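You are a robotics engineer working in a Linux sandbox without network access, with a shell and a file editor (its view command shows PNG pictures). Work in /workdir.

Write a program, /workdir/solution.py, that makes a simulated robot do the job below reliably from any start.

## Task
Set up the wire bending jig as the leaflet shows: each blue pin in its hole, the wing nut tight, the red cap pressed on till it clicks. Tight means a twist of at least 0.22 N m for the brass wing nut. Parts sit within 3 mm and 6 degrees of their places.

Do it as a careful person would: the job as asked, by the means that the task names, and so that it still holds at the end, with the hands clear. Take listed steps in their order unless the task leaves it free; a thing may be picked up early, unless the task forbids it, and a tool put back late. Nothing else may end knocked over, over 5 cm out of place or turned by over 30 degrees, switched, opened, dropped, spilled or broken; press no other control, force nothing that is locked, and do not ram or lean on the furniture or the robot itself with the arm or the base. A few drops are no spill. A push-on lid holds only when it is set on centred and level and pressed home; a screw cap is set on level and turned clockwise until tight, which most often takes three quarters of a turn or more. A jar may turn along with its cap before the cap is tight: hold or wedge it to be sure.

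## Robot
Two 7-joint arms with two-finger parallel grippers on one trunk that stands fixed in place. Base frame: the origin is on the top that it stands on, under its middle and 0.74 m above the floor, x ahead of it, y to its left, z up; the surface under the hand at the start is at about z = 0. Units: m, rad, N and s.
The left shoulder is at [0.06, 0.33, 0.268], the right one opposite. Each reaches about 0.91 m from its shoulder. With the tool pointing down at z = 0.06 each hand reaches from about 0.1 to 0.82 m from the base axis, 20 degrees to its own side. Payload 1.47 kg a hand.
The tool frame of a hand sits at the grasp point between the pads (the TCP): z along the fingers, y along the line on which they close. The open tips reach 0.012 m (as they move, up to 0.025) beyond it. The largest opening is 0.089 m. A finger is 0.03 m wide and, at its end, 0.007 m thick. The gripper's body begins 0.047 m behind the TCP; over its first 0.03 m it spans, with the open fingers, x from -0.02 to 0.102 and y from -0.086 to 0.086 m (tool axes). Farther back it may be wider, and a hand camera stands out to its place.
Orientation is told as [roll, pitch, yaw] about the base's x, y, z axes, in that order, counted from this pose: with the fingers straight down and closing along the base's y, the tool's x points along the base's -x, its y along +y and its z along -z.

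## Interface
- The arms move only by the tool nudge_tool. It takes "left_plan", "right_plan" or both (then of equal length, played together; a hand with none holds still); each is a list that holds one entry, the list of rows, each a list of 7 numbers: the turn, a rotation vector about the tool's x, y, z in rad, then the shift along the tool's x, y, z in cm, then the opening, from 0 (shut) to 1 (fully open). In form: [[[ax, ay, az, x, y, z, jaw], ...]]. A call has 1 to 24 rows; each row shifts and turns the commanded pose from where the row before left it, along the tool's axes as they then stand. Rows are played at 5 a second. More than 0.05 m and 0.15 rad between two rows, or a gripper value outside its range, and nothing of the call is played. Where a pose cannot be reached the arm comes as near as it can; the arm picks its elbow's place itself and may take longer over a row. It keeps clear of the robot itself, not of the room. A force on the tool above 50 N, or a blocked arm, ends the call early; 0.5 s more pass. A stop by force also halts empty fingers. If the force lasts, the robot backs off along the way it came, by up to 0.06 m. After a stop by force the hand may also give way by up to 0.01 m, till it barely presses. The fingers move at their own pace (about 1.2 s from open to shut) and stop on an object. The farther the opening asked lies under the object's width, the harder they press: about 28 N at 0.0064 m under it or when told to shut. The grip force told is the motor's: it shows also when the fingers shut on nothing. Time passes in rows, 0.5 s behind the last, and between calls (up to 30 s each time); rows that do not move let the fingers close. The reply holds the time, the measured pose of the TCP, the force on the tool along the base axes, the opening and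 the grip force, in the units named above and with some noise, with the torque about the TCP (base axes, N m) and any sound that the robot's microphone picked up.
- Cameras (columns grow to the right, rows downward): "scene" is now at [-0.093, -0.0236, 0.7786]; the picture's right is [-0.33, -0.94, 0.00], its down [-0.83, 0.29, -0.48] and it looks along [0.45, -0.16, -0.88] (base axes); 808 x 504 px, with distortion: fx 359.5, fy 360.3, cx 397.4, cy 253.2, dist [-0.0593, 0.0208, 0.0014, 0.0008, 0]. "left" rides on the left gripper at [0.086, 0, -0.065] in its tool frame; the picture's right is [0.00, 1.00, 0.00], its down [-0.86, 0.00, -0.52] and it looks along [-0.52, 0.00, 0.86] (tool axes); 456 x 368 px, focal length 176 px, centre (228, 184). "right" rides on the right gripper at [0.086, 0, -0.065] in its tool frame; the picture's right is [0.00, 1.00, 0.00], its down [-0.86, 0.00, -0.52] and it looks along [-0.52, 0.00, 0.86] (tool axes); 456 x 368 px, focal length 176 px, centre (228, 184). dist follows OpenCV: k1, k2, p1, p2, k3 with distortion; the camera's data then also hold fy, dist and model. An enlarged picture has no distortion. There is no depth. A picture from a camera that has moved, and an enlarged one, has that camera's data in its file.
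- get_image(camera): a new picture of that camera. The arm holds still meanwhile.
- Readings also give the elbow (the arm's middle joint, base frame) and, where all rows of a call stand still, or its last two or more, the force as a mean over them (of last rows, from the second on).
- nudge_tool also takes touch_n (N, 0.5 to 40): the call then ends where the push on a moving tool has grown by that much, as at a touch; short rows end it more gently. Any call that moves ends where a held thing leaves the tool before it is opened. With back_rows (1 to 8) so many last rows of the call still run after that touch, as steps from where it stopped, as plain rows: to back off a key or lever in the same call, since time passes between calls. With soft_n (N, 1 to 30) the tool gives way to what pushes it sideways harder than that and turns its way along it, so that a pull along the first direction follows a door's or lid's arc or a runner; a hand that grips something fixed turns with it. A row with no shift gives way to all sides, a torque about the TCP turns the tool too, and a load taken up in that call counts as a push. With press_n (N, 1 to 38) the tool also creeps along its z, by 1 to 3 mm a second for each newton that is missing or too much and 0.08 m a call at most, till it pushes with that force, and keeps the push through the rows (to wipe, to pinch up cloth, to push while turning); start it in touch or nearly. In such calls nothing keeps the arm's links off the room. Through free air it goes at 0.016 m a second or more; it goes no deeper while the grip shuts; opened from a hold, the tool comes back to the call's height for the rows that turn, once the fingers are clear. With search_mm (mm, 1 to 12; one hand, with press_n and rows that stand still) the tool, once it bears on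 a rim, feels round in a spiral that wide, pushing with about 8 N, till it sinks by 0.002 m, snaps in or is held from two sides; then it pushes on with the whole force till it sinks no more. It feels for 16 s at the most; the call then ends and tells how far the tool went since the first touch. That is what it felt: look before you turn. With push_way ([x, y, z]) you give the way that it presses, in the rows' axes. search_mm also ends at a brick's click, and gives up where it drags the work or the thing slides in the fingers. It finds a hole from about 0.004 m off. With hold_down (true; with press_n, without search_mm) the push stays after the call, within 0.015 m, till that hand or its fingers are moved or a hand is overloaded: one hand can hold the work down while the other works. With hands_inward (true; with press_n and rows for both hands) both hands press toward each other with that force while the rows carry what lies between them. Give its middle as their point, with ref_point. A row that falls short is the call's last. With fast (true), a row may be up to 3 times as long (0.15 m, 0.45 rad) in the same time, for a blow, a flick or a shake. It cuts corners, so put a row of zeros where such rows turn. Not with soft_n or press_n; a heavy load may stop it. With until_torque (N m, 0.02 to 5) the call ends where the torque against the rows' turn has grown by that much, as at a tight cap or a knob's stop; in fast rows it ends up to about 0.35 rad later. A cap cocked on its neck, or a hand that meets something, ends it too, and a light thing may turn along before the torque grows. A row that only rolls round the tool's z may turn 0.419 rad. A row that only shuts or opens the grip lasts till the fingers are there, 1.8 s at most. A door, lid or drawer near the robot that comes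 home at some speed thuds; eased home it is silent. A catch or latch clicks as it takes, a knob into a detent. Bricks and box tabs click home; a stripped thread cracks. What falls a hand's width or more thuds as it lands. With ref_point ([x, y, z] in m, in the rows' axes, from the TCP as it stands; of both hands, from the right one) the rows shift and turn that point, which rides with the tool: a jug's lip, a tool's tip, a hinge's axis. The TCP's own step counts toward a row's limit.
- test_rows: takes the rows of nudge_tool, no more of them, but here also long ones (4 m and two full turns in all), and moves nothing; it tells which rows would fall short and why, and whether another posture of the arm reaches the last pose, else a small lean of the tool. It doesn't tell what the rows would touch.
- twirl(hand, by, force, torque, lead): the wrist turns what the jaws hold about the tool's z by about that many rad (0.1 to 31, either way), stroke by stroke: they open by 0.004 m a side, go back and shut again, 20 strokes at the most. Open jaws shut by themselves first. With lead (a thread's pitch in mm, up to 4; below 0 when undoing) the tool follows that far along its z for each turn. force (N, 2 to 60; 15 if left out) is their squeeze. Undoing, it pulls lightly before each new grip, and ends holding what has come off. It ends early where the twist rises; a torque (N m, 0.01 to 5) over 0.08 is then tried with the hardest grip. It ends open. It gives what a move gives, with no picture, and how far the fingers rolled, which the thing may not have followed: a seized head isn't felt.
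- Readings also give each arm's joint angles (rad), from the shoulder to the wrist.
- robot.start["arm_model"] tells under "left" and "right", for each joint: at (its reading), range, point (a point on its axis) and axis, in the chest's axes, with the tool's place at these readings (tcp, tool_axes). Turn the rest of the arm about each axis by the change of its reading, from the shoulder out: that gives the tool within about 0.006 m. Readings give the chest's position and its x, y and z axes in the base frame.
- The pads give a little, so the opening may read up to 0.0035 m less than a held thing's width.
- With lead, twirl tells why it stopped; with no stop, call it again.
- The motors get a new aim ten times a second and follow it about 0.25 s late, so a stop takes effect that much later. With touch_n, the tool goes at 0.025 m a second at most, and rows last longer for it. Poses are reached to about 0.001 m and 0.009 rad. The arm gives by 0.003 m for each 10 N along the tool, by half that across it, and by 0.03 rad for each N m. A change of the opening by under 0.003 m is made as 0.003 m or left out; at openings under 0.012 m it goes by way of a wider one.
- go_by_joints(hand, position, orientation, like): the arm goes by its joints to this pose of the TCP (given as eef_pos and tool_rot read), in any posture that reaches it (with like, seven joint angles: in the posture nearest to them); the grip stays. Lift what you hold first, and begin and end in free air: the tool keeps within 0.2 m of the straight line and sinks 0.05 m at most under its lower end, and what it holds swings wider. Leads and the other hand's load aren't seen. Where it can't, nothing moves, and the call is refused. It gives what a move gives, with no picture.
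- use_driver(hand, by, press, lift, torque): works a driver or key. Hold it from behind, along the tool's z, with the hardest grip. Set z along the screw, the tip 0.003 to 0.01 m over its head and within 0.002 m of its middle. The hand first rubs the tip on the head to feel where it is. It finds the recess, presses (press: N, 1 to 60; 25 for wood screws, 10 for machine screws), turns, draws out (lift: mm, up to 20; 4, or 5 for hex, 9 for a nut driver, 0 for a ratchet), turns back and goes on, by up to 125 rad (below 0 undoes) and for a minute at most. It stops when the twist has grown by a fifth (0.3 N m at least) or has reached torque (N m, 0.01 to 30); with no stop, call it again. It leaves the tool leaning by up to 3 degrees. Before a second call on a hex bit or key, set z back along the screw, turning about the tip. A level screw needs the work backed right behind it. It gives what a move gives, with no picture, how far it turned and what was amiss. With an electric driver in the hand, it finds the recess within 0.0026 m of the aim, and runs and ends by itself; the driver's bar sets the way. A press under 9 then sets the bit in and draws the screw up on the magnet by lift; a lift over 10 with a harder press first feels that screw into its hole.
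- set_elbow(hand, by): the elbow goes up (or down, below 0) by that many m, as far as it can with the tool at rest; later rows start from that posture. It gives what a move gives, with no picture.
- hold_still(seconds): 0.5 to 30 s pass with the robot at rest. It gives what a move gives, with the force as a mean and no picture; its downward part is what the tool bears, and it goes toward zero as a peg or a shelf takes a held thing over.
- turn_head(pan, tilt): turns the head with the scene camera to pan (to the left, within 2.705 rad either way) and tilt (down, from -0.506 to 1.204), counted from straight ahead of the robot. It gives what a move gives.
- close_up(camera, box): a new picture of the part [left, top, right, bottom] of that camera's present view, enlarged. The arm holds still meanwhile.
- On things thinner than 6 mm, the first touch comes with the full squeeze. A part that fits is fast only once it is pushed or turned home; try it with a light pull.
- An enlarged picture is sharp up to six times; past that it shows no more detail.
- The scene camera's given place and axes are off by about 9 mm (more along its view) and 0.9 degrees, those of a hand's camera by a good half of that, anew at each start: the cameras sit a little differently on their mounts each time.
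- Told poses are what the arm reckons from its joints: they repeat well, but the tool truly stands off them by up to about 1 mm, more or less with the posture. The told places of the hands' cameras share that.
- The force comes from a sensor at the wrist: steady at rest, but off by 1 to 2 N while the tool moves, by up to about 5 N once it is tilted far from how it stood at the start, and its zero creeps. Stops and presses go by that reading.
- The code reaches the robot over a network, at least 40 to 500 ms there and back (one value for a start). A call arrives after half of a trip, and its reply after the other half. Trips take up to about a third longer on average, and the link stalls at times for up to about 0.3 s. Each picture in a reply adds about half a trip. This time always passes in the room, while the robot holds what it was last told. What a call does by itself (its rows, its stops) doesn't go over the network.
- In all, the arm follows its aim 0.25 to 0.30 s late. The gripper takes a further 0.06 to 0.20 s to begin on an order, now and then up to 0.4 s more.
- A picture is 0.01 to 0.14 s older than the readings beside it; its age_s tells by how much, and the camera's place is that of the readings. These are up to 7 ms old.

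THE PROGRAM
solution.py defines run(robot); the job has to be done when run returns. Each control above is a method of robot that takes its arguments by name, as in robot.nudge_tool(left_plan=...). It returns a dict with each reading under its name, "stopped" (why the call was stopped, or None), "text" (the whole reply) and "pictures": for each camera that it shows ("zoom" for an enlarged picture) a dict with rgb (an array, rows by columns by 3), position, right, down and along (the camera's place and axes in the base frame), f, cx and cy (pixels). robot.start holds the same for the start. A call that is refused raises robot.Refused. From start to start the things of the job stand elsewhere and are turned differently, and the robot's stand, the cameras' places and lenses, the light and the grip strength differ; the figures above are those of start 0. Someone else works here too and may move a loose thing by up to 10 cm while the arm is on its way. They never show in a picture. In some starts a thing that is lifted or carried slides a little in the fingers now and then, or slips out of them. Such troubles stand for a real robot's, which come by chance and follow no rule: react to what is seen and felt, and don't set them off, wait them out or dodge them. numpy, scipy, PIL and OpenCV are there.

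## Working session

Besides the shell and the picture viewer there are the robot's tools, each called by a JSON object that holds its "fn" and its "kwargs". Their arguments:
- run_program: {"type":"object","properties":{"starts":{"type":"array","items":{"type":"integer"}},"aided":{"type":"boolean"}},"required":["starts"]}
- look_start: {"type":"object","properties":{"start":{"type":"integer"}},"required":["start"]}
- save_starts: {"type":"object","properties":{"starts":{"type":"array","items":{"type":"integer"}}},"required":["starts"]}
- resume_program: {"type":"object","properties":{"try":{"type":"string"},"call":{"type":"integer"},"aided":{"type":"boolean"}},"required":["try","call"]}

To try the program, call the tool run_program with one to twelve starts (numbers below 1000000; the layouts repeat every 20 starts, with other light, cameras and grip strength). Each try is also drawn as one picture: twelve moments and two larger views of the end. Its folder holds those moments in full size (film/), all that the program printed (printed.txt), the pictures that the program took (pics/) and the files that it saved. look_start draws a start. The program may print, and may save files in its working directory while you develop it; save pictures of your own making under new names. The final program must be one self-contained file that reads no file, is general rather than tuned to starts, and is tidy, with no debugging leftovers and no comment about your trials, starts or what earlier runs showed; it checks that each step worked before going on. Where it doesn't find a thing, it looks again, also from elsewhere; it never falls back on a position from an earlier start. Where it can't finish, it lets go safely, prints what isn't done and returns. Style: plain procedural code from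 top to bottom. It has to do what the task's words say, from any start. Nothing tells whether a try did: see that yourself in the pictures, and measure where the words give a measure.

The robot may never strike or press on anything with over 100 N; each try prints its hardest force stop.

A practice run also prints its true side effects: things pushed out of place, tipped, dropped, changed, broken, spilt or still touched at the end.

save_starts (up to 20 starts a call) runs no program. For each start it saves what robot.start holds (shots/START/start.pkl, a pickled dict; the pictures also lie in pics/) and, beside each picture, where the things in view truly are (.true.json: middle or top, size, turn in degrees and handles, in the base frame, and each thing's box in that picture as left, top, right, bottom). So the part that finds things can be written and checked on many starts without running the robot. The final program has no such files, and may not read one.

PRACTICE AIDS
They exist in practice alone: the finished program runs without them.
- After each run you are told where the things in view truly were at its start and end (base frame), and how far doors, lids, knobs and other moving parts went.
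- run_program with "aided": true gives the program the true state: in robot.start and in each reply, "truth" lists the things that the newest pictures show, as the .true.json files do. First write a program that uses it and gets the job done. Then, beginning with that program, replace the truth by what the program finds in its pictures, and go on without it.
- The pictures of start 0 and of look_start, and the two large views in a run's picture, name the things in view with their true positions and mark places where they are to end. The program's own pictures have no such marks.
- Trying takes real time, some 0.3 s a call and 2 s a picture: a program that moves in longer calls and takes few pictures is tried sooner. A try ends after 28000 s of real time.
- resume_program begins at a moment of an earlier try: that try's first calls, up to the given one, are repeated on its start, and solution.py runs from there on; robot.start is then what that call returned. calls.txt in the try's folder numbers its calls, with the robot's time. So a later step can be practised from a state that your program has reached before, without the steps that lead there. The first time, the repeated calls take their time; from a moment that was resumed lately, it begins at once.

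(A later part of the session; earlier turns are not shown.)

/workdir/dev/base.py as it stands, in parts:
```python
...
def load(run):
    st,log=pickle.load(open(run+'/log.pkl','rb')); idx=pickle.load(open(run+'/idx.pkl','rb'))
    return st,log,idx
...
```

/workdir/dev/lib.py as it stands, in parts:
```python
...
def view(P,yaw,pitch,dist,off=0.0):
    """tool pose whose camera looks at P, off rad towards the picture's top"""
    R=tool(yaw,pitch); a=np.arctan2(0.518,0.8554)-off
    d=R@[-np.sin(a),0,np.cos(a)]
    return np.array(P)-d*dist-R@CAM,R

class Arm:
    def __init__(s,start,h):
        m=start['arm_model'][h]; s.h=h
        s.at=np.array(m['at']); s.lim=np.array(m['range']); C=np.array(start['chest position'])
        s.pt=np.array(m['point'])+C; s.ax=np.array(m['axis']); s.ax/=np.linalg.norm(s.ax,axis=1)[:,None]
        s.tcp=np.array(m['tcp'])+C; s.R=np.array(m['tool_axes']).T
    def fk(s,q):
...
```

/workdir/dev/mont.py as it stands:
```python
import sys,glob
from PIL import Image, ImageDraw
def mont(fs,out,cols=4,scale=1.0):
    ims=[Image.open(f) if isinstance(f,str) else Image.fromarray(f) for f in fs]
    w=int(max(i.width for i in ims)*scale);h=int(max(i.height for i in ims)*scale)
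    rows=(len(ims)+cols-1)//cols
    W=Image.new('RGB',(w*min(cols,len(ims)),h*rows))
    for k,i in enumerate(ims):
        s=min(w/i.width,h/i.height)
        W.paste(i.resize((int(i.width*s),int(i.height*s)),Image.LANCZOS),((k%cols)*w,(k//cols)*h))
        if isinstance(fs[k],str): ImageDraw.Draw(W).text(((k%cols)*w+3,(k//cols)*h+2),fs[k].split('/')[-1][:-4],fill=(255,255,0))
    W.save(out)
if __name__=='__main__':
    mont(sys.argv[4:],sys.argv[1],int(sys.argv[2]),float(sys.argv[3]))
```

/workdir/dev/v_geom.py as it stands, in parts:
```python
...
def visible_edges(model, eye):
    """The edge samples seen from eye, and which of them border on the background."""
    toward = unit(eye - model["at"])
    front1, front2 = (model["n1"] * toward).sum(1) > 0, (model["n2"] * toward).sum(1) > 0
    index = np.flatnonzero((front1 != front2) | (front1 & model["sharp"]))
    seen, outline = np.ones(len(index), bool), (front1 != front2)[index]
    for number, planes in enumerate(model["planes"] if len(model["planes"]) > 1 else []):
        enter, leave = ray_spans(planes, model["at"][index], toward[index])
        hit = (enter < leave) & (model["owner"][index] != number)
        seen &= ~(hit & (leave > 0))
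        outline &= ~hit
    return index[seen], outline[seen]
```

```bash
mkdir -p /workdir/src && cd /workdir/src
cat > s1_geom.py <<'EOF'
"""Set up the wire bending jig as its leaflet shows, with either hand, one part at a time."""

from functools import lru_cache

import cv2
import numpy as np
from scipy.optimize import least_squares
from scipy.spatial import ConvexHull, cKDTree
from scipy.spatial.transform import Rotation

MM = 0.001
UP = np.array([0.0, 0.0, 1.0])
HANDS = ("left", "right")


# ---------------------------------------------------------------- poses (4 x 4, singly or in stacks)

def turn(vector):
    return Rotation.from_rotvec(vector).as_matrix()


def turn_of(matrix):
    return Rotation.from_matrix(matrix).as_rotvec()


def about(axis, angle):
    return turn(np.multiply.outer(angle, np.eye(3)["xyz".index(axis)]))


def pose(place=(0, 0, 0), axes=np.eye(3)):
    frame = np.zeros(np.broadcast_shapes(np.shape(place)[:-1], np.shape(axes)[:-2]) + (4, 4))
    frame[..., :3, :3], frame[..., :3, 3], frame[..., 3, 3] = axes, place, 1
    return frame


def inverse(frame):
    return pose(-frame[:3, :3].T @ frame[:3, 3], frame[:3, :3].T)


def apply(frame, points):
    turned = np.asarray(points) @ np.swapaxes(frame[..., :3, :3], -1, -2)
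    return turned + (frame[:3, 3] if frame.ndim == 2 else frame[:, None, :3, 3])


def shifted(frame, by):
    return pose(frame[..., :3, 3] + by, frame[..., :3, :3])


def length(vector):
    return np.linalg.norm(vector, axis=-1)


def unit(vector):
    return vector / np.maximum(length(vector), 1e-12)[..., None]


def apart(a, b):
    return length(a[..., :3, 3] - b[..., :3, 3])


def angle_between(a, b):
    return np.arccos(np.clip((unit(a) * unit(b)).sum(-1), -1, 1))


def ramp(values, low, high):
    return np.clip((values - low) / (high - low), 0, 1)


def grid(*ticks):
    return np.stack(np.meshgrid(*ticks, indexing="ij"), -1).reshape(-1, len(ticks)).astype(float)


def sphere_points(count):
    index = np.arange(count) + 0.5
    z, around = 1 - 2 * index / count, np.pi * (1 + 5 ** 0.5) * index
    return np.c_[np.sqrt(1 - z * z) * np.cos(around), np.sqrt(1 - z * z) * np.sin(around), z]


# ---------------------------------------------------------------- convex solids (sizes given in mm)

def box(xs, ys, zs, bevel=0.0):
    corners = [grid(*[(a, b) if i == full else (a + bevel, b - bevel) for i, (a, b) in enumerate((xs, ys, zs))])
               for full in range(3)]
    return np.unique(np.vstack(corners), axis=0) * MM


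def circle(radius, z, x=0.0, y=0.0, count=32):
    around = np.arange(count) * 2 * np.pi / count
    return np.c_[x + radius * np.cos(around), y + radius * np.sin(around), np.full(count, z)] * MM


def rod(radius, low, high, bevel=0.0, x=0.0, y=0.0):
    levels = [(radius - bevel, low), (radius, low + bevel), (radius, high - bevel), (radius - bevel, high)]
    return np.vstack([circle(r, z, x, y) for r, z in levels])


def faces(corners):
    return np.unique(ConvexHull(corners).equations.round(7), axis=0)


def skin(corners, spacing):
    """Points over the edges and face diagonals of a solid, about spacing (m) apart."""
    ends = np.unique(np.sort(ConvexHull(corners).simplices[:, [0, 1, 1, 2, 2, 0]].reshape(-1, 2)), axis=0)
    points = np.vstack([corners] + [np.linspace(a, b, int(length(b - a) / spacing) + 2) for a, b in corners[ends]])
    return points[np.unique(np.round(points * 2 / spacing), axis=0, return_index=True)[1]]


def ray_spans(planes, points, directions):
    """Where each ray enters and leaves a solid, shrunk a trifle."""
    depth = points @ planes[:, :3].T + planes[:, 3] + 0.05 * MM
    rate = directions @ planes[:, :3].T
    reach = -depth / np.where(np.abs(rate) < 1e-9, 1e-9, rate)
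    return np.where(rate <= -1e-9, reach, -9).max(1), np.where(rate > -1e-9, reach, 9).min(1)


def shape(solids, bores=(), plain=(), spacing=1.5):
    """Edge samples of a union of solids. A bore's rim is (radius, z, x, y, facing, solid);
    the solids listed in plain lack the part's paint."""
    rows = []
    for number, corners in enumerate(solids):
        hull = ConvexHull(corners)
        for face, others in enumerate(hull.neighbors):
            for opposite, other in enumerate(others):
                n1, n2 = hull.equations[face, :3], hull.equations[other, :3]
                if other < face or n1 @ n2 > 0.9999:
                    continue
                a, b = corners[np.delete(hull.simplices[face], opposite)]
                count = max(1, round(length(b - a) / (spacing * MM)))
                rows += [[*(a + (b - a) * (k + 0.5) / count), *unit(b - a), *n1, *n2,
                          n1 @ n2 < 0.8, number, length(b - a) / count] for k in range(count)]
    for radius, z, x, y, facing, number in bores:
        for point in circle(radius, z, x, y, 20):
            along = unit(np.cross(UP, point - np.array([x, y, z]) * MM))
            rows.append([*point, *along, *(UP * facing), *(UP * facing), True, number, radius * MM * np.pi / 10])
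    rows = np.array(rows, float)
    owner = rows[:, 13].astype(int)
    return dict(solids=solids, planes=[faces(corners) for corners in solids], plain=plain,
                at=rows[:, 0:3], along=rows[:, 3:6], n1=rows[:, 6:9], n2=rows[:, 9:12], sharp=rows[:, 12] > 0,
                owner=owner, length=rows[:, 14], painted=~np.isin(owner, plain),
                skin=np.vstack([skin(corners, 6 * MM) for corners in solids]), corners=np.vstack(solids),
                radius=length(np.vstack(solids)).max())


def visible_edges(model, eye):
    """The edge samples seen from eye, and which of them border on the background."""
    toward = unit(eye - model["at"])
    front1, front2 = (model["n1"] * toward).sum(1) > 0, (model["n2"] * toward).sum(1) > 0
    index = np.flatnonzero((front1 != front2) | (front1 & model["sharp"]))
    seen, outline = np.ones(len(index), bool), (front1 != front2)[index]
    for number, planes in enumerate(model["planes"] if len(model["planes"]) > 1 else []):
        enter, leave = ray_spans(planes, model["at"][index], toward[index])
        hit = (enter < leave) & (model["owner"][index] != number)
        seen &= ~(hit & (leave > 0))
        outline &= ~hit
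    return index[seen], outline[seen]
EOF
cat > s2_jig.py <<'EOF'


# ---------------------------------------------------------------- the jig, from the middle of the plate's top

def hole(row, column):
    """A place of the plate's grid as the leaflet shows it from above: rows from the back, columns from the left."""
    return np.array([60 - 30 * row, 90 - 30 * column, 0]) * MM


HOLE_RADIUS = 6.35 * MM
HOLES = np.array([hole(row, column) for row in range(5) for column in range(5) if (row, column) != (4, 1)])
BLANKS = np.array([hole(row + 0.5, column + 0.5) for row in range(4) for column in range(4)]
                  + [hole(row, 5) for row in range(5)])
STUD = hole(4, 1)
POST = np.array([50, -80, 0]) * MM
PLATE_TOP, BOARD_TOP = 36 * MM, 14 * MM
FIXTURES = [
    box((-80, 80), (-110, 110), (-22, 0)),                      # plate
    rod(6, 0, 31, 1.2, 50, -80), rod(4, 0, 21, 0.5, -60, 60),   # post and stud
    box((-67, -53), (-93, -67), (0, 22)),                       # cradle of the lever
    box((-170, 130), (-430, 430), (-36, -22)),                  # board
    box((-96, -80), (-50, 50), (-22, -14)), box((80, 96), (-50, 50), (-22, -14)),
    box((-50, 50), (-122, 122), (-22, -14)),                    # cleats
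    box((48, 82), (168, 402), (-22, -8)), box((-132, -98), (238, 302), (-22, -8)),
    box((-132, -98), (-247, -183), (-22, -8)),                  # racks
    box((40, 90), (-231, -221), (-22, -14)), box((40, 90), (-320, -310), (-22, -14)),   # rests of the lever
]


# ---------------------------------------------------------------- the parts

def ring(radius, height):
    rims = [(r, side * z, 0, 0, side, 0) for side in (1, -1) for r, z in ((7.2, height / 2), (6.35, height / 2 - 0.85))]
    return shape([rod(radius, -height / 2, height / 2, 0.5)], rims)


def wing(side):
    outline = [(5.3, -5.1), (17.2, 0), (20.1, 5.4), (20, 11.8), (16.2, 14.9), (12, 14), (9.9, 10), (6.3, 3.5)]
    return np.array([(side * x, y, z) for x, z in outline for y in (-1.8, 1.8)]) * MM


def grip(axis, width, *patches, cost=0.0):
    """A way to hold a part: the line the pads close on, its width there and the patches they must all bear on (mm)."""
    return dict(axis=unit(np.array(axis, float)), width=width * MM, patches=[patch * MM for patch in patches], cost=cost)


def ticks(half, middle=0.0):
    return middle + np.linspace(-half, half, int(half) + 1)


def round_grips(radius, half, bore=0.0):
    across = grip((0, 1, 0), 2 * radius, grid([0], [0], ticks(half)))
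    rim = circle((radius + bore) / 2, 0, count=24) / MM
    return [across] + ([grip((0, 0, 1), 2 * half + 1, rim[rim[:, 0] > 3], rim[rim[:, 0] < -3], cost=1.0)] if bore else [])


ON_SIDE = about("y", np.pi / 2)
PARTS = {
    "pin": dict(shape([rod(6, -20, 20, 1.5)]), paint="blue", symmetry="ends", grips=round_grips(6, 18.5)),
    "black former": dict(ring(15, 16), paint="black", symmetry="ends", grips=round_grips(15, 7.5, 7.2)),
    "brass former": dict(ring(11, 16), paint="brass", symmetry="ends", grips=round_grips(11, 7.5, 7.2)),
    "collar": dict(ring(13, 10), paint="white", symmetry="ends", grips=round_grips(13, 4.5, 7.2)),
    "cap": dict(shape([np.vstack([circle(10, -8), circle(11, -7), circle(11, 6), circle(8, 8)])],
                      [(7.7, -8, 0, 0, -1, 0), (6.1, -6.4, 0, 0, -1, 0)]),
                paint="red", symmetry="round", grips=round_grips(11, 6.5)),
    "block": dict(shape([box((-8.9, 8.9), (-23.8, 23.8), (-8.9, 8.9))] + [rod(6, -21, -8.9, 1.2, 0, y) for y in (-15, 15)],
                        plain=(1, 2)), paint="yellow", symmetry="half",
                  grips=[grip((1, 0, 0), 18, *[grid([0], [y], ticks(8)) for y in (-8, 8)]),
                         grip((0, 1, 0), 48, *[grid([x], [0], ticks(8)) for x in (-3, 3)], cost=0.5)]),
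    "bar": dict(shape([box((-25.9, 25.9), (-9.9, 9.9), (-6.4, 6.4)), rod(6, -16.4, -6.4, 1.2, 16, 0)],
                      [(4.5, side * 6.4, -14, 0, side, 0) for side in (1, -1)], plain=(1,)), paint="green", symmetry="none",
                grips=[grip((0, 1, 0), 20, *[grid([x], [0], ticks(6)) for x in (-8, 8)]),
                       grip((1, 0, 0), 52, *[grid([0], [y], ticks(6)) for y in (-3, 3)], cost=0.5)]),
    "nut": dict(shape([rod(8.4, -6, 6, 0.5), wing(1), wing(-1)], [(5, side * 6, 0, 0, side, 0) for side in (1, -1)]),
                paint="brass", symmetry="half",
                grips=[grip((1, 0, 0), 40, grid([0], [-1.5, 1.5], ticks(3, 8.6))),
                       grip((0, 1, 0), 17, grid([0], [0], ticks(5.5)))]),
    "lever": dict(shape([rod(14, -6, 6, 0.5), box((-125, -12), (-6, 6), (-5, 5.5)), box((-165, -122), (-8.75, 8.75), (-6, 6), 2)],
                        [(7.2, 6 * side, 0, 0, side, 0) for side in (1, -1)], plain=(0, 1), spacing=2.5),
                  paint="red", symmetry="none", grips=[grip((0, 1, 0), 12, *[grid([x], [0], ticks(5)) for x in (-66, -50)])]),
}


# ---------------------------------------------------------------- the gripper, in the tool's frame

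WIDEST = 89 * MM
LENS = pose(np.array([86, 0, -64.5]) * MM, about("y", -0.5445) @ about("z", np.pi / 2))
BODY = [np.vstack([box((-20, 20), (-53, 53), (-100, -47)), box((-38, 38), (-38, 38), (-150, -110))]),
        box((-57, -20), (-30, 30), (-138, -95)), box((66, 102), (-16, 16), (-85, -47)),
        np.vstack([box((66, 90), (-14, 14), (-85, -75)), box((30, 45), (-14, 14), (-150, -125))]),
        circle(46, -150, count=10).tolist() + circle(46, -200, count=10).tolist()]


def fingertip(opening):
    """How far the tips reach beyond the TCP."""
    return np.sqrt((55 * MM) ** 2 - (opening / 2 - 9 * MM) ** 2) - 30 * MM


def finger_solids(opening):
    """The two pads, then the links behind them."""
    inner, tip = opening / MM / 2, fingertip(opening) / MM
    bone = [(inner, tip - 46), (inner, tip - 12), (inner + 7, tip - 6), (inner + 16, tip - 16), (inner + 18, tip - 38), (inner + 33, tip - 58)]
    knuckle = [(inner + 5, tip - 46), (inner + 33, tip - 58), (51 + 0.8 * inner, -50 - 0.56 * inner), (35, -95), (10, -75)]
    solids = [box((-15, 15), (inner, inner + 7), (tip - 40, tip))]
    solids += [np.array([(x, y, z) for y, z in outline for x in (-half, half)]) * MM for outline, half in ((bone, 9), (knuckle, 14))]
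    return [solid * [1, side, 1] for solid in solids for side in (1, -1)]


@lru_cache(None)
def gripper_points(*openings):
    """Points over the gripper at these openings, and the room (m) that each needs under it."""
    pads, links = [], [skin(np.array(solid), 14 * MM) for solid in BODY]
    for opening in openings:
        solids = finger_solids(opening)
        pads += [skin(solid, 7 * MM) for solid in solids[:2]]
        links += [skin(solid, 12 * MM) for solid in solids[2:]]
    pads, links = np.vstack(pads), np.vstack(links)
    return np.vstack([pads, links]), np.r_[np.full(len(pads), 1.3 * MM), np.full(len(links), 3 * MM)]
EOF
cat > s5_arm.py <<'EOF'


# ---------------------------------------------------------------- the room as a map of heights, a mm to the cell

MAP_CORNER = np.array([-0.2, -0.95])
MAP_CELLS = (1050, 1900)
SIDE_ROOMS = (2, 5, 10)


def stamp(heights, corners):
    """Raise the map to the top of a solid."""
    low = np.clip(((corners.min(0)[:2] - MAP_CORNER) / MM).astype(int), 0, MAP_CELLS)
    high = np.clip(((corners.max(0)[:2] - MAP_CORNER) / MM).astype(int) + 2, 0, MAP_CELLS)
    cells = grid(np.arange(low[0], high[0]), np.arange(low[1], high[1]), [0]) * MM + np.r_[MAP_CORNER, 0]
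    enter, leave = ray_spans(faces(corners), cells, UP[None])
    patch = heights[low[0]:high[0], low[1]:high[1]]
    np.maximum(patch, np.where(enter < leave, leave, 0).reshape(patch.shape), out=patch)


def height_at(heights, points):
    cells = ((points[..., :2] - MAP_CORNER) / MM + 0.5).astype(int)
    return heights[cells[..., 0].clip(0, MAP_CELLS[0] - 1), cells[..., 1].clip(0, MAP_CELLS[1] - 1)]


def disc(radius):
    return cv2.getStructuringElement(cv2.MORPH_ELLIPSE, (2 * radius + 1,) * 2)


def heights_of(job, without=None):
    """The map with every known part on it but one."""
    heights = job["ground"].copy()
    for part in job["parts"]:
        if part is not without and part["frame"] is not None:
            for corners in PARTS[part["kind"]]["solids"]:
                stamp(heights, apply(part["frame"], corners))
    return heights


def room_of(job, without=None):
    """The map as it is, widened by each of SIDE_ROOMS, and widened by the radius of an arm."""
    heights = heights_of(job, without)
    near = [cv2.dilate(heights, disc(side)) for side in SIDE_ROOMS]
    wide = cv2.resize(cv2.dilate(near[-1][::10, ::10], disc(5)), MAP_CELLS[::-1], interpolation=cv2.INTER_NEAREST)
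    return dict(bare=heights, near=near, wide=wide)


def headroom(heights, frames, points, needs=0.0):
    """For each frame, the least height of its points over the map."""
    placed = apply(frames, points)
    return (placed[..., 2] - height_at(heights, placed) - needs).min(-1)


# ---------------------------------------------------------------- the arms

DOWNWARD = np.diag([-1.0, 1.0, -1.0])
MAST = (np.array([[0.0, 0.0, 0.0]]), np.array([[-0.06, 0.0, 0.8]]), np.array([0.06]))
LINK_RADII = np.array([0.066, 0.066, 0.06, 0.055, 0.055, 0.05])


def facing(yaw, pitch=0.0):
    """The tool's axes with its camera on the side that yaw points away from, raised by pitch."""
    return about("z", yaw) @ about("y", pitch) @ DOWNWARD


def arm_of(start, hand):
    model, chest = start["arm_model"][hand], pose(start["chest position"], np.array(start["chest axes"]).T)
    axes = unit(np.array(model["axis"]) @ chest[:3, :3].T)
    return dict(hand=hand, at=np.array(model["at"]), limits=np.array(model["range"]), points=apply(chest, model["point"]),
                axes=axes, crosses=np.cross(np.eye(3), axes[:, None]),
                tool=chest @ pose(model["tcp"], np.array(model["tool_axes"]).T))


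def chain(arm, angles):
    """For rows of joint angles: the tool's poses, and a point on each joint's axis with its direction."""
    change = (angles - arm["at"])[..., None, None]
    turns = np.eye(3) + np.sin(change) * arm["crosses"] + (1 - np.cos(change)) * (arm["crosses"] @ arm["crosses"])
    turned, offset, points, axes = np.tile(np.eye(3), (len(angles), 1, 1)), 0, [], []
    for joint in range(7):
        points.append(turned @ arm["points"][joint] + offset)
        axes.append(turned @ arm["axes"][joint])
        turned = turned @ turns[:, joint]
        offset = points[-1] - turned @ arm["points"][joint]
    return pose(offset, turned) @ arm["tool"], np.stack(points, 1), np.stack(axes, 1)


def plain_posture(arm, tools):
    """A first guess of the joint angles: the elbow up, the arm turned toward the wrist."""
    wrists = tools[:, :3, 3] - 0.25 * tools[:, :3, 2] - arm["points"][0]
    angles = np.tile([0.0, -0.2, 0.0, 2.1, 0.0, 1.1, 0.0], (len(tools), 1))
    angles[:, 0] = np.arctan2(wrists[:, 1], wrists[:, 0]) * arm["axes"][0, 2]
    reached, _, axes = chain(arm, angles)
    angles[:, 6] = np.arctan2((np.cross(reached[:, :3, 1], tools[:, :3, 1]) * axes[:, 6]).sum(1),
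                              (reached[:, :3, 1] * tools[:, :3, 1]).sum(1))
    return angles


def solve(arm, tools, near=None):
    """Joint angles for a stack of tool poses, and which of them reach their pose well within the joints' ranges."""
    angles = plain_posture(arm, tools) if near is None else np.tile(near, (len(tools), 1))
    damping = np.diag([1, 1, 4, 1, 2, 1, 1]) * 2e-4
    for _ in range(16):
        reached, points, axes = chain(arm, angles)
        miss = np.c_[tools[:, :3, 3] - reached[:, :3, 3], 0.3 * turn_of(tools[:, :3, :3] @ np.swapaxes(reached[:, :3, :3], 1, 2))]
        slopes = np.concatenate([np.cross(axes, reached[:, None, :3, 3] - points), 0.3 * axes], 2)
        step = np.linalg.solve(slopes @ np.swapaxes(slopes, 1, 2) + damping, slopes @ miss[..., None])[..., 0]
        angles = angles + step / np.maximum(np.abs(step).max(1, keepdims=True) / 0.4, 1)
    if near is None:
        angles[:, 6] = (angles[:, 6] + np.pi) % (2 * np.pi) - np.pi
    slack = np.minimum(angles - arm["limits"][:, 0], arm["limits"][:, 1] - angles).min(1)
    return angles, (length(miss) < MM) & (slack > 0.08)


def skeleton(arm, angles):
    """The tool's poses and the ends of the arm's links, from its foot to its flange."""
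    tools, points, axes = chain(arm, angles)
    bend = points[:, 4] + axes[:, 4] * ((points[:, 3] - points[:, 4]) * axes[:, 4]).sum(1, keepdims=True)
    ends = [points[:, 0] * [1, 1, 0], points[:, 0], points[:, 3], bend, points[:, 4],
            tools[:, :3, 3] - 0.27 * tools[:, :3, 2], tools[:, :3, 3] - 0.17 * tools[:, :3, 2]]
    return tools, np.stack(ends, 1)


def gaps(points, starts, ends, radii):
    """Distances from points (..., n, 3) to the nearest of some capsules (..., m, 3)."""
    spans, offsets = (ends - starts)[..., None, :, :], points[..., None, :] - starts[..., None, :, :]
    share = np.clip((offsets * spans).sum(-1) / (spans * spans).sum(-1), 0, 1)
    return (length(offsets - share[..., None] * spans) - radii).min(-1)


def arm_room(job, hand, angles, room, opening):
    """For rows of joint angles, how far the arm keeps off the room, itself and the parked other arm."""
    other = job[other_hand(hand)]
    tools, ends = skeleton(job[hand], angles)
    parked = skeleton(other, other["parking"][None])[1][0]
    starts, stops, radii = np.vstack([parked[:-1], MAST[0]]), np.vstack([parked[1:], MAST[1]]), np.r_[LINK_RADII, MAST[2]]
    links = np.concatenate([ends[:, 2:], (ends[:, 1:-1] + ends[:, 2:]) / 2], 1)
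    gripper = apply(tools, gripper_points(opening)[0][::12])
    return np.min([(links[..., 2] - height_at(room["wide"], links)).min(1) - 0.06,
                   gaps(links, starts, stops, radii).min(1) - 0.06,
                   gaps(gripper, starts, stops, radii).min(1),
                   gaps(gripper, ends[:, :2], ends[:, 1:3], LINK_RADII[:2]).min(1),
                   gaps(ends[:, 4:], ends[:, :2], ends[:, 1:3], LINK_RADII[:2]).min(1) - 0.055], axis=0)


def other_hand(hand):
    return HANDS[1 - HANDS.index(hand)]


def reach_costs(job, hand, tools, room, opening):
    """How awkward each tool pose is for the hand, there and a little above (infinite if out of reach), and its angles."""
    costs = np.zeros(len(tools))
    for lift in (0.07, 0.0):
        angles, reached = solve(job[hand], shifted(tools, lift * UP))
        spare = arm_room(job, hand, angles, room, opening)
        costs += np.where(reached & (spare > 0.008), 2 * ramp(spare, 0.05, 0.008), np.inf)
    costs += 1.5 * ramp(np.abs(angles[:, 5]), 0.35, 0.1) + ramp(np.abs(angles[:, 6]), 2.4, 3.0) + 0.3 * np.abs(angles[:, 4])
    costs += 1.5 * ramp(length(tools[:, :2, 3] - job[hand]["points"][0, :2]), 0.45, 0.85)
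    for who, tool in job["refused"]:
        alike = (apart(tools, tool) < 0.1) & (length(turn_of(tools[:, :3, :3] @ tool[:3, :3].T)) < 0.5)
        costs += 4 * alike * (who == hand)
    return costs, angles
EOF
cat > s6_move.py <<'EOF'


# ---------------------------------------------------------------- moving

def note(job, reply):
    job["now"] = reply
    return reply


def tool_of(job, hand):
    now = job["now"]
    return pose(now[hand + "_eef_pos"], Rotation.from_euler("xyz", now[hand + "_tool_rot"]).as_matrix() @ DOWNWARD)


def joints_of(job, hand):
    return np.array(job["now"][hand + "_joint angles"])


def opening_of(job, hand):
    return job["now"][hand + "_opening"]


def play(job, hand, rows, **options):
    """Play rows of a turn (rad) and a shift (m) in the tool's axes with the opening last asked; returns the reply."""
    plan = [[*map(float, row[:3]), *map(float, 100 * np.array(row[3:])), float(job[hand]["jaw"] / WIDEST)] for row in rows]
    return note(job, job["robot"].nudge_tool(**{hand + "_plan": [plan]}, **options))


def slide(job, hand, goal, pace=0.03, **options):
    """Move the tool straight to goal by pace (m) a row; tells whether it got there."""
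    arm = job[hand]
    spin, way = turn_of(arm["aim"][:3, :3].T @ goal[:3, :3]), goal[:3, 3] - arm["aim"][:3, 3]
    count = int(np.clip(np.ceil(max(length(way) / pace, length(spin) / 0.12)), 1, 24))
    rows = [[*spin / count, *way / count @ arm["aim"][:3, :3] @ turn(spin * k / count)] for k in range(count)]
    stopped = play(job, hand, rows, **options)["stopped"]
    there = not stopped and apart(tool_of(job, hand), goal) < 3 * MM
    arm["aim"] = goal if there else tool_of(job, hand)
    return there


def rise(job, hand, by, pace=0.03):
    return slide(job, hand, shifted(job[hand]["aim"], by * UP), pace)


def set_jaw(job, hand, opening):
    """Open or shut the fingers and wait for them."""
    if opening != job[hand]["jaw"]:
        job[hand]["jaw"] = min(opening, WIDEST)
        play(job, hand, np.zeros((3, 6)))


def swing(job, hand, goal, angles):
    """Go by the joints to goal; tells whether the tool got there."""
    orientation = Rotation.from_matrix(goal[:3, :3] @ DOWNWARD).as_euler("xyz")
    try:
        reply = note(job, job["robot"].go_by_joints(hand=hand, position=goal[:3, 3].tolist(),
                                                    orientation=orientation.tolist(), like=angles.tolist()))
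    except job["robot"].Refused:
        return False
    there = not reply["stopped"] and apart(tool_of(job, hand), goal) < 3 * MM
    job[hand]["aim"] = goal if there else tool_of(job, hand)
    return there


def swing_is_clear(job, hand, start, end, room):
    """Whether the joints can go straight from start to end with gripper, load and arm clear of everything."""
    arm = job[hand]
    path = np.linspace(start, end, int(np.abs(end - start).max() / 0.04) + 3)
    tools, opening = chain(arm, path)[0], round(opening_of(job, hand), 2)
    points = gripper_points(opening)[0]
    if arm["held"] is not None:
        points = np.vstack([points, apply(arm["hold"], PARTS[arm["held"]["kind"]]["skin"])])
    places = tools[:, :3, 3]
    return (headroom(room["near"][-1], tools, points).min() > 0.014
            and arm_room(job, hand, path, room, opening).min() > 0.004
            and gaps(places, places[:1], places[-1:] + 1e-6, 0.0).max() < 0.17
            and places[:, 2].min() > min(places[0, 2], places[-1, 2]) - 0.04)


def route(job, hand, goal, angles, room):
    """The lowest clear way to goal, as tool poses with their angles: straight up to the first, then by the joints."""
    arm, here = job[hand], job[hand]["aim"]
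    levels = np.arange(0.0, 0.36, 0.025)
    starts, ends = (shifted(tool, np.maximum(levels - tool[2, 3], 0)[:, None] * UP) for tool in (here, goal))
    (first, first_fine), (last, last_fine) = solve(arm, starts, joints_of(job, hand)), solve(arm, ends, angles)
    first_fine |= apart(starts, here) == 0
    for level in np.flatnonzero(first_fine & last_fine):
        if swing_is_clear(job, hand, first[level], last[level], room):
            return [(starts[level], first[level]), (ends[level], last[level])]
    for posture in ([-0.2, 0.0, 2.1, 0.0, 1.1], [-0.4, 0.0, 1.9, 0.0, 1.55]):
        for share in (0.5, 0.2, 0.8):
            middle = joints_of(job, hand) * (1 - share) + angles * share
            middle[1:6] = posture
            up = next((k for k in np.flatnonzero(first_fine) if swing_is_clear(job, hand, first[k], middle, room)), None)
            down = next((k for k in np.flatnonzero(last_fine) if swing_is_clear(job, hand, middle, last[k], room)), None)
            if up is not None and down is not None:
                return [(starts[up], first[up]), (chain(arm, middle[None])[0][0], middle), (ends[down], last[down])]
    return None


def travel(job, hand, goal, angles, room):
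    """Take the tool through free air to goal, the other arm parked first; tells whether it got there."""
    if goal is not job[hand]["park"]:
        park(job, other_hand(hand))
    job[hand]["parked"] = False
    stages = route(job, hand, goal, angles, room)
    there = (stages is not None
             and (apart(stages[0][0], job[hand]["aim"]) < MM or slide(job, hand, stages[0][0]))
             and all(swing(job, hand, *stage) for stage in stages[1:])
             and (apart(goal, job[hand]["aim"]) < MM or slide(job, hand, goal, 0.02)))
    if not there:
        job["refused"].append((hand, goal))
    return there


def park(job, hand):
    """Swing an arm out to its own side, clear of the work and of the scene camera's view."""
    arm = job[hand]
    if not arm["parked"] and not travel(job, hand, arm["park"], arm["parking"], room_of(job)):
        rise(job, hand, max(0.3 - arm["aim"][2, 3], 0.02))
        if not swing(job, hand, arm["park"], arm["parking"]):
            raise RuntimeError(f"the {hand} arm cannot get out of the way")
    arm["parked"] = True


def new_job(robot):
    job = dict(robot=robot, now=robot.start, parts=[], refused=[], ground=np.zeros(MAP_CELLS, np.float32),
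               scene=dict(mount=np.eye(4), balance=(0.0, 0.0)))
    for hand, side in zip(HANDS, (1, -1)):
        arm = arm_of(robot.start, hand)
        resting = pose([0.1, side * 0.7, 0.33], facing(np.pi + side * 1.45))
        job[hand] = dict(arm, park=resting, parking=solve(arm, resting[None])[0][0], parked=False, aim=tool_of(job, hand),
                         jaw=WIDEST, held=None, hold=None, mount=np.eye(4), balance=(0.0, 0.0))
    return job
EOF
cd /workdir; cat > dev/t1.py <<'EOF'
import pickle,time
for f in ('s1_geom','s2_jig','s5_arm','s6_move'): exec(open(f'/workdir/src/{f}.py').read())
np.set_printoptions(precision=3,suppress=True,linewidth=150)
class R: start=pickle.load(open('shots/4/start.pkl','rb'))
t=time.time(); job=new_job(R); print(time.time()-t)
for h in HANDS:
    print(job[h]['parking'], chain(job[h],joints_of(job,h)[None])[0][0]-tool_of(job,h))
    print(skeleton(job[h],job[h]['parking'][None])[1])
p=R.start['pictures']['left']; print(tool_of(job,'left')@LENS, p['right'],p['down'],p['along'],p['position'])
print(len(gripper_points(0.02,0.03)[0]),len(gripper_points(0.02)[0]))
plate=pose([0.385,0.03,0.036])
t=time.time()
for s in FIXTURES: stamp(job['ground'],apply(plate,s))
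print('stamp',time.time()-t); t=time.time(); room=room_of(job); print('room',time.time()-t)
g=grid(np.arange(0,6.28,0.2618),np.radians(np.arange(-30,70,15)))
for P in ([0.385,0.03,0.06],[0.2,-0.2,0.03],[0.151,-0.361,0.03],[0.53,0.45,0.03]):
  tools=pose(P,facing(g[:,0],g[:,1]))
  for h in HANDS:
    t=time.time(); c,a=reach_costs(job,h,tools,room,0.03); print(P,h,round(time.time()-t,2),np.isfinite(c).reshape(24,-1).sum(0),(c<2).reshape(24,-1).sum(0), np.abs(a[np.isfinite(c)]).max(0) if np.isfinite(c).any() else '')
EOF
python dev/t1.py
```

```text
0.00842428207397461
[-1.462 -0.362  0.     2.11   0.     1.394 -0.012] [[-0.     0.001  0.001  0.   ]
 [ 0.001  0.    -0.001 -0.   ]
 [-0.001 -0.001  0.     0.001]
 [ 0.     0.     0.     0.   ]]
[[[0.06  0.33  0.   ]
  [0.06  0.33  0.268]
  [0.054 0.276 0.561]
  [0.055 0.289 0.637]
  [0.092 0.624 0.577]
  [0.1   0.7   0.6  ]
  [0.1   0.7   0.5  ]]]
[-1.463 -0.362 -0.     2.109 -0.     1.394 -0.013] [[ 0.    -0.001  0.    -0.   ]
 [-0.001  0.    -0.001  0.   ]
 [-0.    -0.001 -0.     0.   ]
 [ 0.     0.     0.     0.   ]]
[[[ 0.06  -0.33   0.   ]
  [ 0.06  -0.33   0.268]
  [ 0.054 -0.276  0.561]
  [ 0.056 -0.289  0.637]
  [ 0.092 -0.624  0.577]
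  [ 0.1   -0.7    0.6  ]
  [ 0.1   -0.7    0.5  ]]]
[[-0.002  0.854  0.52   0.326]
 [ 1.     0.002  0.001  0.211]
 [-0.     0.52  -0.854  0.361]
 [ 0.     0.     0.     1.   ]] [-0.002  1.     0.   ] [0.855 0.002 0.518] [ 0.518  0.001 -0.855] [0.325 0.211 0.36 ]
1393 987
stamp 0.10797810554504395
room 0.06235051155090332
[0.385, 0.03, 0.06] left 0.08 [23 23 23 22 22 21 21] [21 23 23 22 20 21 20] [2.553 1.336 1.97  2.83  2.266 2.031 2.966]
[0.385, 0.03, 0.06] right 0.06 [23 23 23 22 22 22 21] [22 23 23 22 21 22 18] [1.539 1.255 0.925 2.689 2.549 2.164 2.944]
[0.2, -0.2, 0.03] left 0.06 [16 17 23 17 16 11  7] [11 15 21 15 11 11  3] [1.515 1.352 1.059 2.446 2.661 1.999 2.96 ]
[0.2, -0.2, 0.03] right 0.06 [13  8  0  6  9  6  0] [13  8  0  6  9  6  0] [1.157 0.379 0.132 3.073 0.899 1.112 2.972]
[0.151, -0.361, 0.03] left 0.06 [0 0 0 0 0 0 0] [0 0 0 0 0 0 0] 
[0.151, -0.361, 0.03] right 0.06 [0 0 0 0 0 0 0] [0 0 0 0 0 0 0] 
[0.53, 0.45, 0.03] left 0.06 [23 23 23 23 22 22 20] [23 23 23 23 22 22 17] [2.167 1.292 2.22  2.654 2.541 2.102 2.974]
[0.53, 0.45, 0.03] right 0.06 [0 0 0 0 0 0 0] [0 0 0 0 0 0 0] 
```

```bash
cd /workdir; python - <<'EOF'
import sys; sys.path.insert(0,'dev')
from mont import mont
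mont([f'shots/{i}/pics/000_scene.png' for i in range(20)],'pics/a.png',5,0.45)
EOF
```

```text
(no output)
```

View /workdir/pics/a.png

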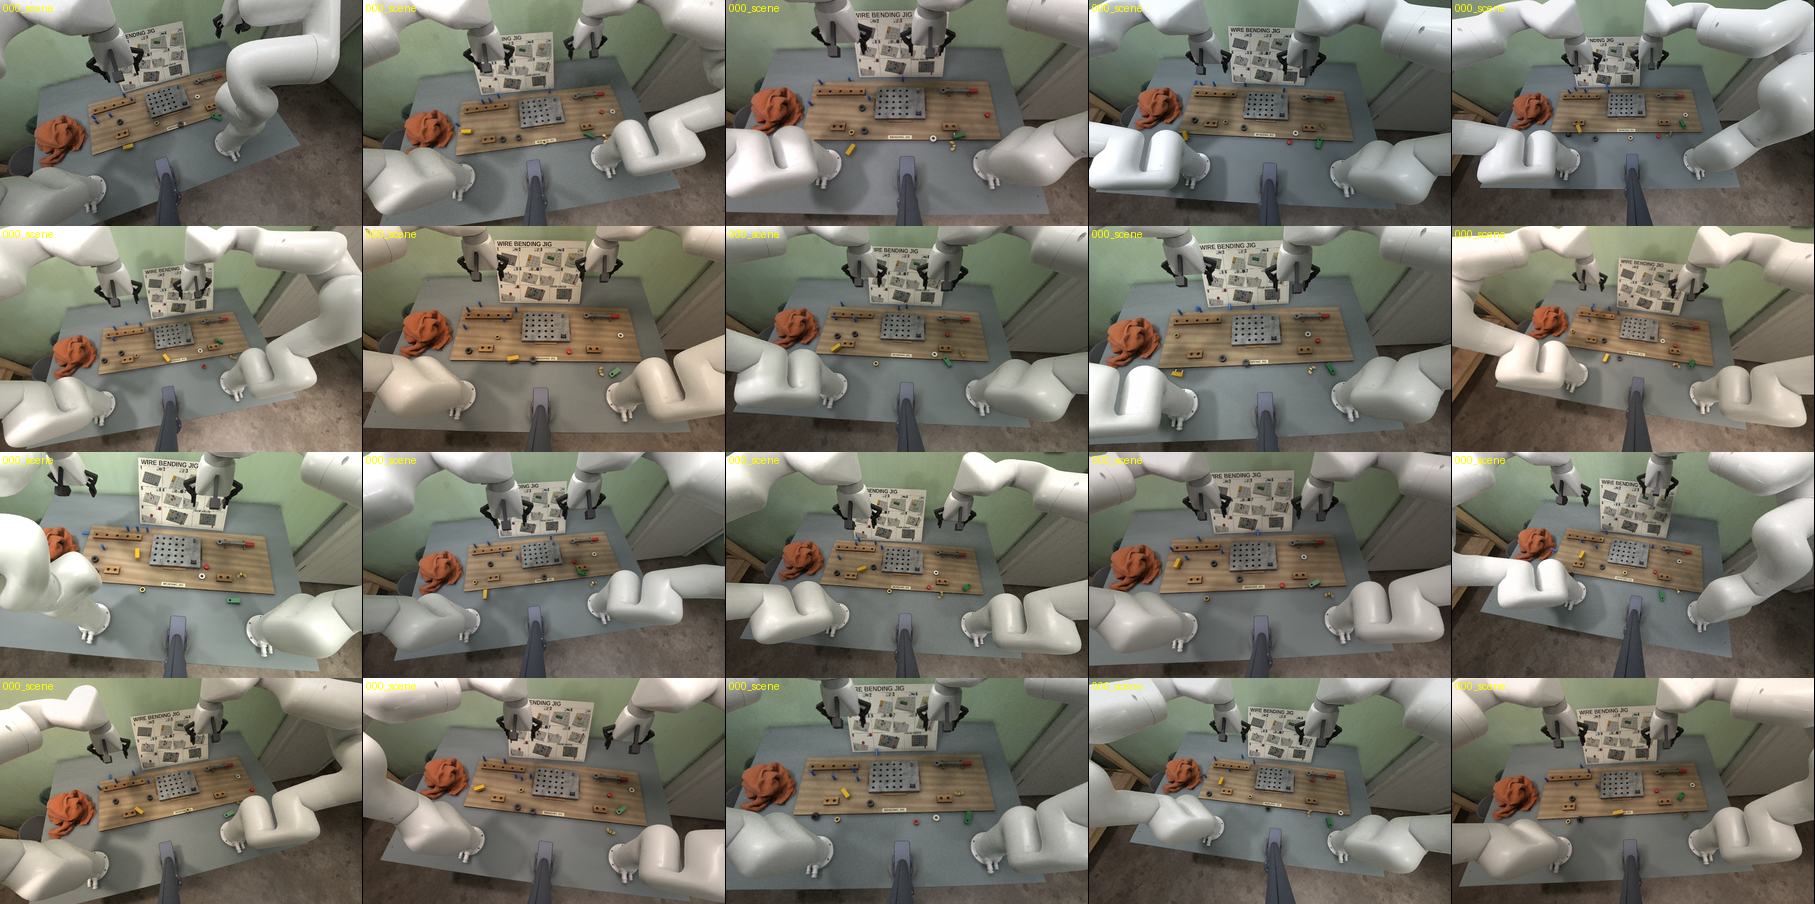

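```bash
cd /workdir; python - <<'EOF'
import re
s=open('src/s6_move.py').read()
a=s.index('def new_job')
s=s[:a]+'''def new_job(robot):
    job = dict(robot=robot, now=robot.start, parts=[], refused=[], ground=np.zeros(MAP_CELLS, np.float32),
               scene=dict(mount=np.eye(4), balance=(0.0, 0.0)))
    stamp(job["ground"], box((150, 850), (-800, 800), (0, 140)))
    for hand in HANDS:
        arm, angles = arm_of(robot.start, hand), np.array(PARKING[hand])
        job[hand] = dict(arm, park=chain(arm, angles[None])[0][0], parking=angles, parked=False, aim=tool_of(job, hand),
                         jaw=WIDEST, held=None, hold=None, mount=np.eye(4), balance=(0.0, 0.0))
    return job
'''
open('src/s6_move.py','w').write(s)
s=open('src/s5_arm.py').read()
s=s.replace('LINK_RADII = np.array([0.066, 0.066, 0.06, 0.055, 0.055, 0.05])\n','''LINK_RADII = np.array([0.06, 0.06, 0.06, 0.055, 0.06, 0.055, 0.055, 0.05, 0.045])
PARKING = dict(left=(-1.9, 0.2, 0.0, 1.9, 0.0, 1.1, 0.0), right=(1.2, -0.2, -2.8, 1.9, 0.0, 1.1, 0.0))
''')
s=s.replace('''    ends = [points[:, 0] * [1, 1, 0], points[:, 0], points[:, 3], bend, points[:, 4],
            tools''','''    upward, aside = points[:, 2] - points[:, 0], points[:, 0] + 0.075 * axes[:, 1]
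    ends = [points[:, 0] * [1, 1, 0], points[:, 0], aside, aside + 0.4 * upward, points[:, 0] + 0.7 * upward, points[:, 3], bend, points[:, 4],
            tools''')
a=s.index('    links = np.concatenate([ends[:, 2:]'); b=s.index('def other_hand')
s=s[:a]+'''    links = np.concatenate([ends[:, 5:], (ends[:, 4:-1] + ends[:, 5:]) / 2], 1)
    girths = np.tile(LINK_RADII[4:], 2)
    gripper = apply(tools, gripper_points(opening)[0][::12])
    own = ends[:, :5], ends[:, 1:6], LINK_RADII[:5]
    return np.min([(links[..., 2] - height_at(room["wide"], links) - girths).min(1),
                   (gaps(links, starts, stops, radii) - girths).min(1), gaps(gripper, starts, stops, radii).min(1),
                   gaps(gripper, *own).min(1), (gaps(ends[:, 7:], *own) - LINK_RADII[6:]).min(1)], axis=0)


'''+s[b:]
open('src/s5_arm.py','w').write(s)
EOF
cat > dev/harness.py <<'EOF'
import pickle,time,sys,os
SECTIONS=sorted(f for f in os.listdir('/workdir/src') if f.startswith('s') and f.endswith('.py'))
def load(G,upto=99):
    for f in SECTIONS:
        if int(f[1])<=upto: exec(compile(open('/workdir/src/'+f).read(),f,'exec'),G)
    G['np'].set_printoptions(precision=3,suppress=True,linewidth=170)
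class Proxy:
    def __init__(s,robot): s._r=robot; s.start=robot.start; s.Refused=robot.Refused; s.log=[]
    def __getattr__(s,name):
        def f(**k):
            try: r=getattr(s._r,name)(**k)
            except s.Refused as e:
                s.log.append((name,k,str(e))); say('REFUSED',name,str(e)[:300]); raise
            s.log.append((name,k,r))
            if r.get('stopped'): say('  stop #%d'%len(s.log),name,r['stopped'][:160])
            return r
        return f
    def save(s): pickle.dump((s.start,s.log),open('log.pkl','wb'))
_out=[None]
def say(*a):
    if _out[0] is None: _out[0]=open('out.txt','w')
    print(*a,file=_out[0],flush=True)
EOF
cat > solution.py <<'EOF'
import sys; sys.path.insert(0,'/workdir/dev')
from harness import *
load(globals())
def run(robot):
    robot=Proxy(robot); job=new_job(robot)
    for h in HANDS: park(job,h); say(h,joints_of(job,h),job[h]['park'][:3,3])
    for pan,tilt in ((1.6,0.8),(-1.6,0.8),(0,1.07)):
        note(job,robot.turn_head(pan=pan,tilt=tilt)); robot.get_image(camera='scene')
    job['ground'][:]=0; stamp(job['ground'],box((160,460),(-500,360),(0,60)))
    room=room_of(job)
    for hand,P0 in (('left',[0.27,-0.33,0.12]),('right',[0.3,-0.33,0.12])):
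      for yaw,pitch in ((np.pi,0),(np.pi,-0.3),(np.pi,-0.52),(0.3,0.6),(0.3,1.0),(np.pi/2,0),(-np.pi/2,0)):
        T=pose(P0,facing(yaw,pitch)); c,a=reach_costs(job,hand,T[None],room,0.04)
        say('---',hand,yaw,pitch,c,a)
        if not np.isfinite(c[0]): continue
        ok=travel(job,hand,T,a[0],room); set_jaw(job,hand,0.04)
        say(ok,joints_of(job,hand))
        rows=[[0,0,0,*map(float,np.array([0,0,-9])@T[:3,:3]),0.45]]+[[0,0,0,*map(float,np.array([-1,0,0])@T[:3,:3]),0.45]]*20
        say(robot.test_rows(**{hand+'_plan':[rows]})['text'][:500])
        Ts=shifted(T,np.array([[-0.01*k,0,-0.09] for k in range(21)])); q,f=solve(job[hand],Ts,a[0])
        say((arm_room(job,hand,q,dict(wide=room['wide']*0),0.04)*1000).round().astype(int),f.astype(int))
    robot.save()
EOF
```

```text
(no output)
```

{"fn": "run_program", "kwargs": {"starts": [1]}}

```text
start 1: the program ran to its end; ended at 45 s after 27 calls; force stops 0; side effects: none; picture: runs/010_start1/film.png
truly, at the start (base frame, m): blue forming pin middle [0.44, 0.195, 0.034], turned 92.0 degrees; blue forming pin middle [0.438, 0.233, 0.034], turned 100.0 degrees; blue forming pin middle [0.317, 0.358, 0.034], turned -84.0 degrees; blue forming pin middle [0.463, 0.148, 0.034], turned 75.0 degrees; blue forming pin middle [0.455, -0.136, 0.034], turned -142.0 degrees; large black former middle [0.21, 0.057, 0.022], turned -88.0 degrees; large black former middle [0.211, 0.133, 0.022], turned -127.0 degrees; small brass former middle [0.168, -0.062, 0.022], turned -4.0 degrees; yellow stop block middle [0.27, 0.307, 0.029], turned 175.0 degrees; green clamp bar middle [0.176, -0.285, 0.024], turned -122.0 degrees; white pivot collar middle [0.284, -0.445, 0.019], turned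 -97.0 degrees; bending lever middle [0.4, -0.345, 0.028], turned 0.0 degrees; brass wing nut middle [0.151, -0.361, 0.01], turned -177.0 degrees; red pivot cap middle [0.29, -0.387, 0.022], turned -38.0 degrees; bending jig leaflet middle [0.594, 0.039, 0.133], turned -92.0 degrees; drilled jig plate middle [0.335, -0.07, 0.041], turned -90.0 degrees
truly, at the end (base frame, m): blue forming pin middle [0.44, 0.195, 0.034], turned 92.0 degrees; blue forming pin middle [0.438, 0.233, 0.034], turned 100.0 degrees; blue forming pin middle [0.317, 0.358, 0.034], turned -84.0 degrees; blue forming pin middle [0.463, 0.148, 0.034], turned 75.0 degrees; blue forming pin middle [0.455, -0.136, 0.034], turned -142.0 degrees; large black former middle [0.21, 0.057, 0.022], turned -88.0 degrees; large black former middle [0.211, 0.133, 0.022], turned -127.0 degrees; small brass former middle [0.168, -0.062, 0.022], turned -4.0 degrees; yellow stop block middle [0.27, 0.307, 0.029], turned 175.0 degrees; green clamp bar middle [0.176, -0.285, 0.024], turned -122.0 degrees; white pivot collar middle [0.284, -0.445, 0.019], turned -97.0 degrees; bending lever middle [0.4, -0.345, 0.028], turned 0.0 degrees; brass wing nut middle [0.151, -0.361, 0.01], turned -177.0 degrees; red pivot cap middle [0.29, -0.387, 0.022], turned -38.0 degrees; drilled jig plate middle [0.335, -0.07, 0.041], turned -90.0 degrees; bending jig work board middle [0.315, -0.07, 0.014], turned -90.0 degrees
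```

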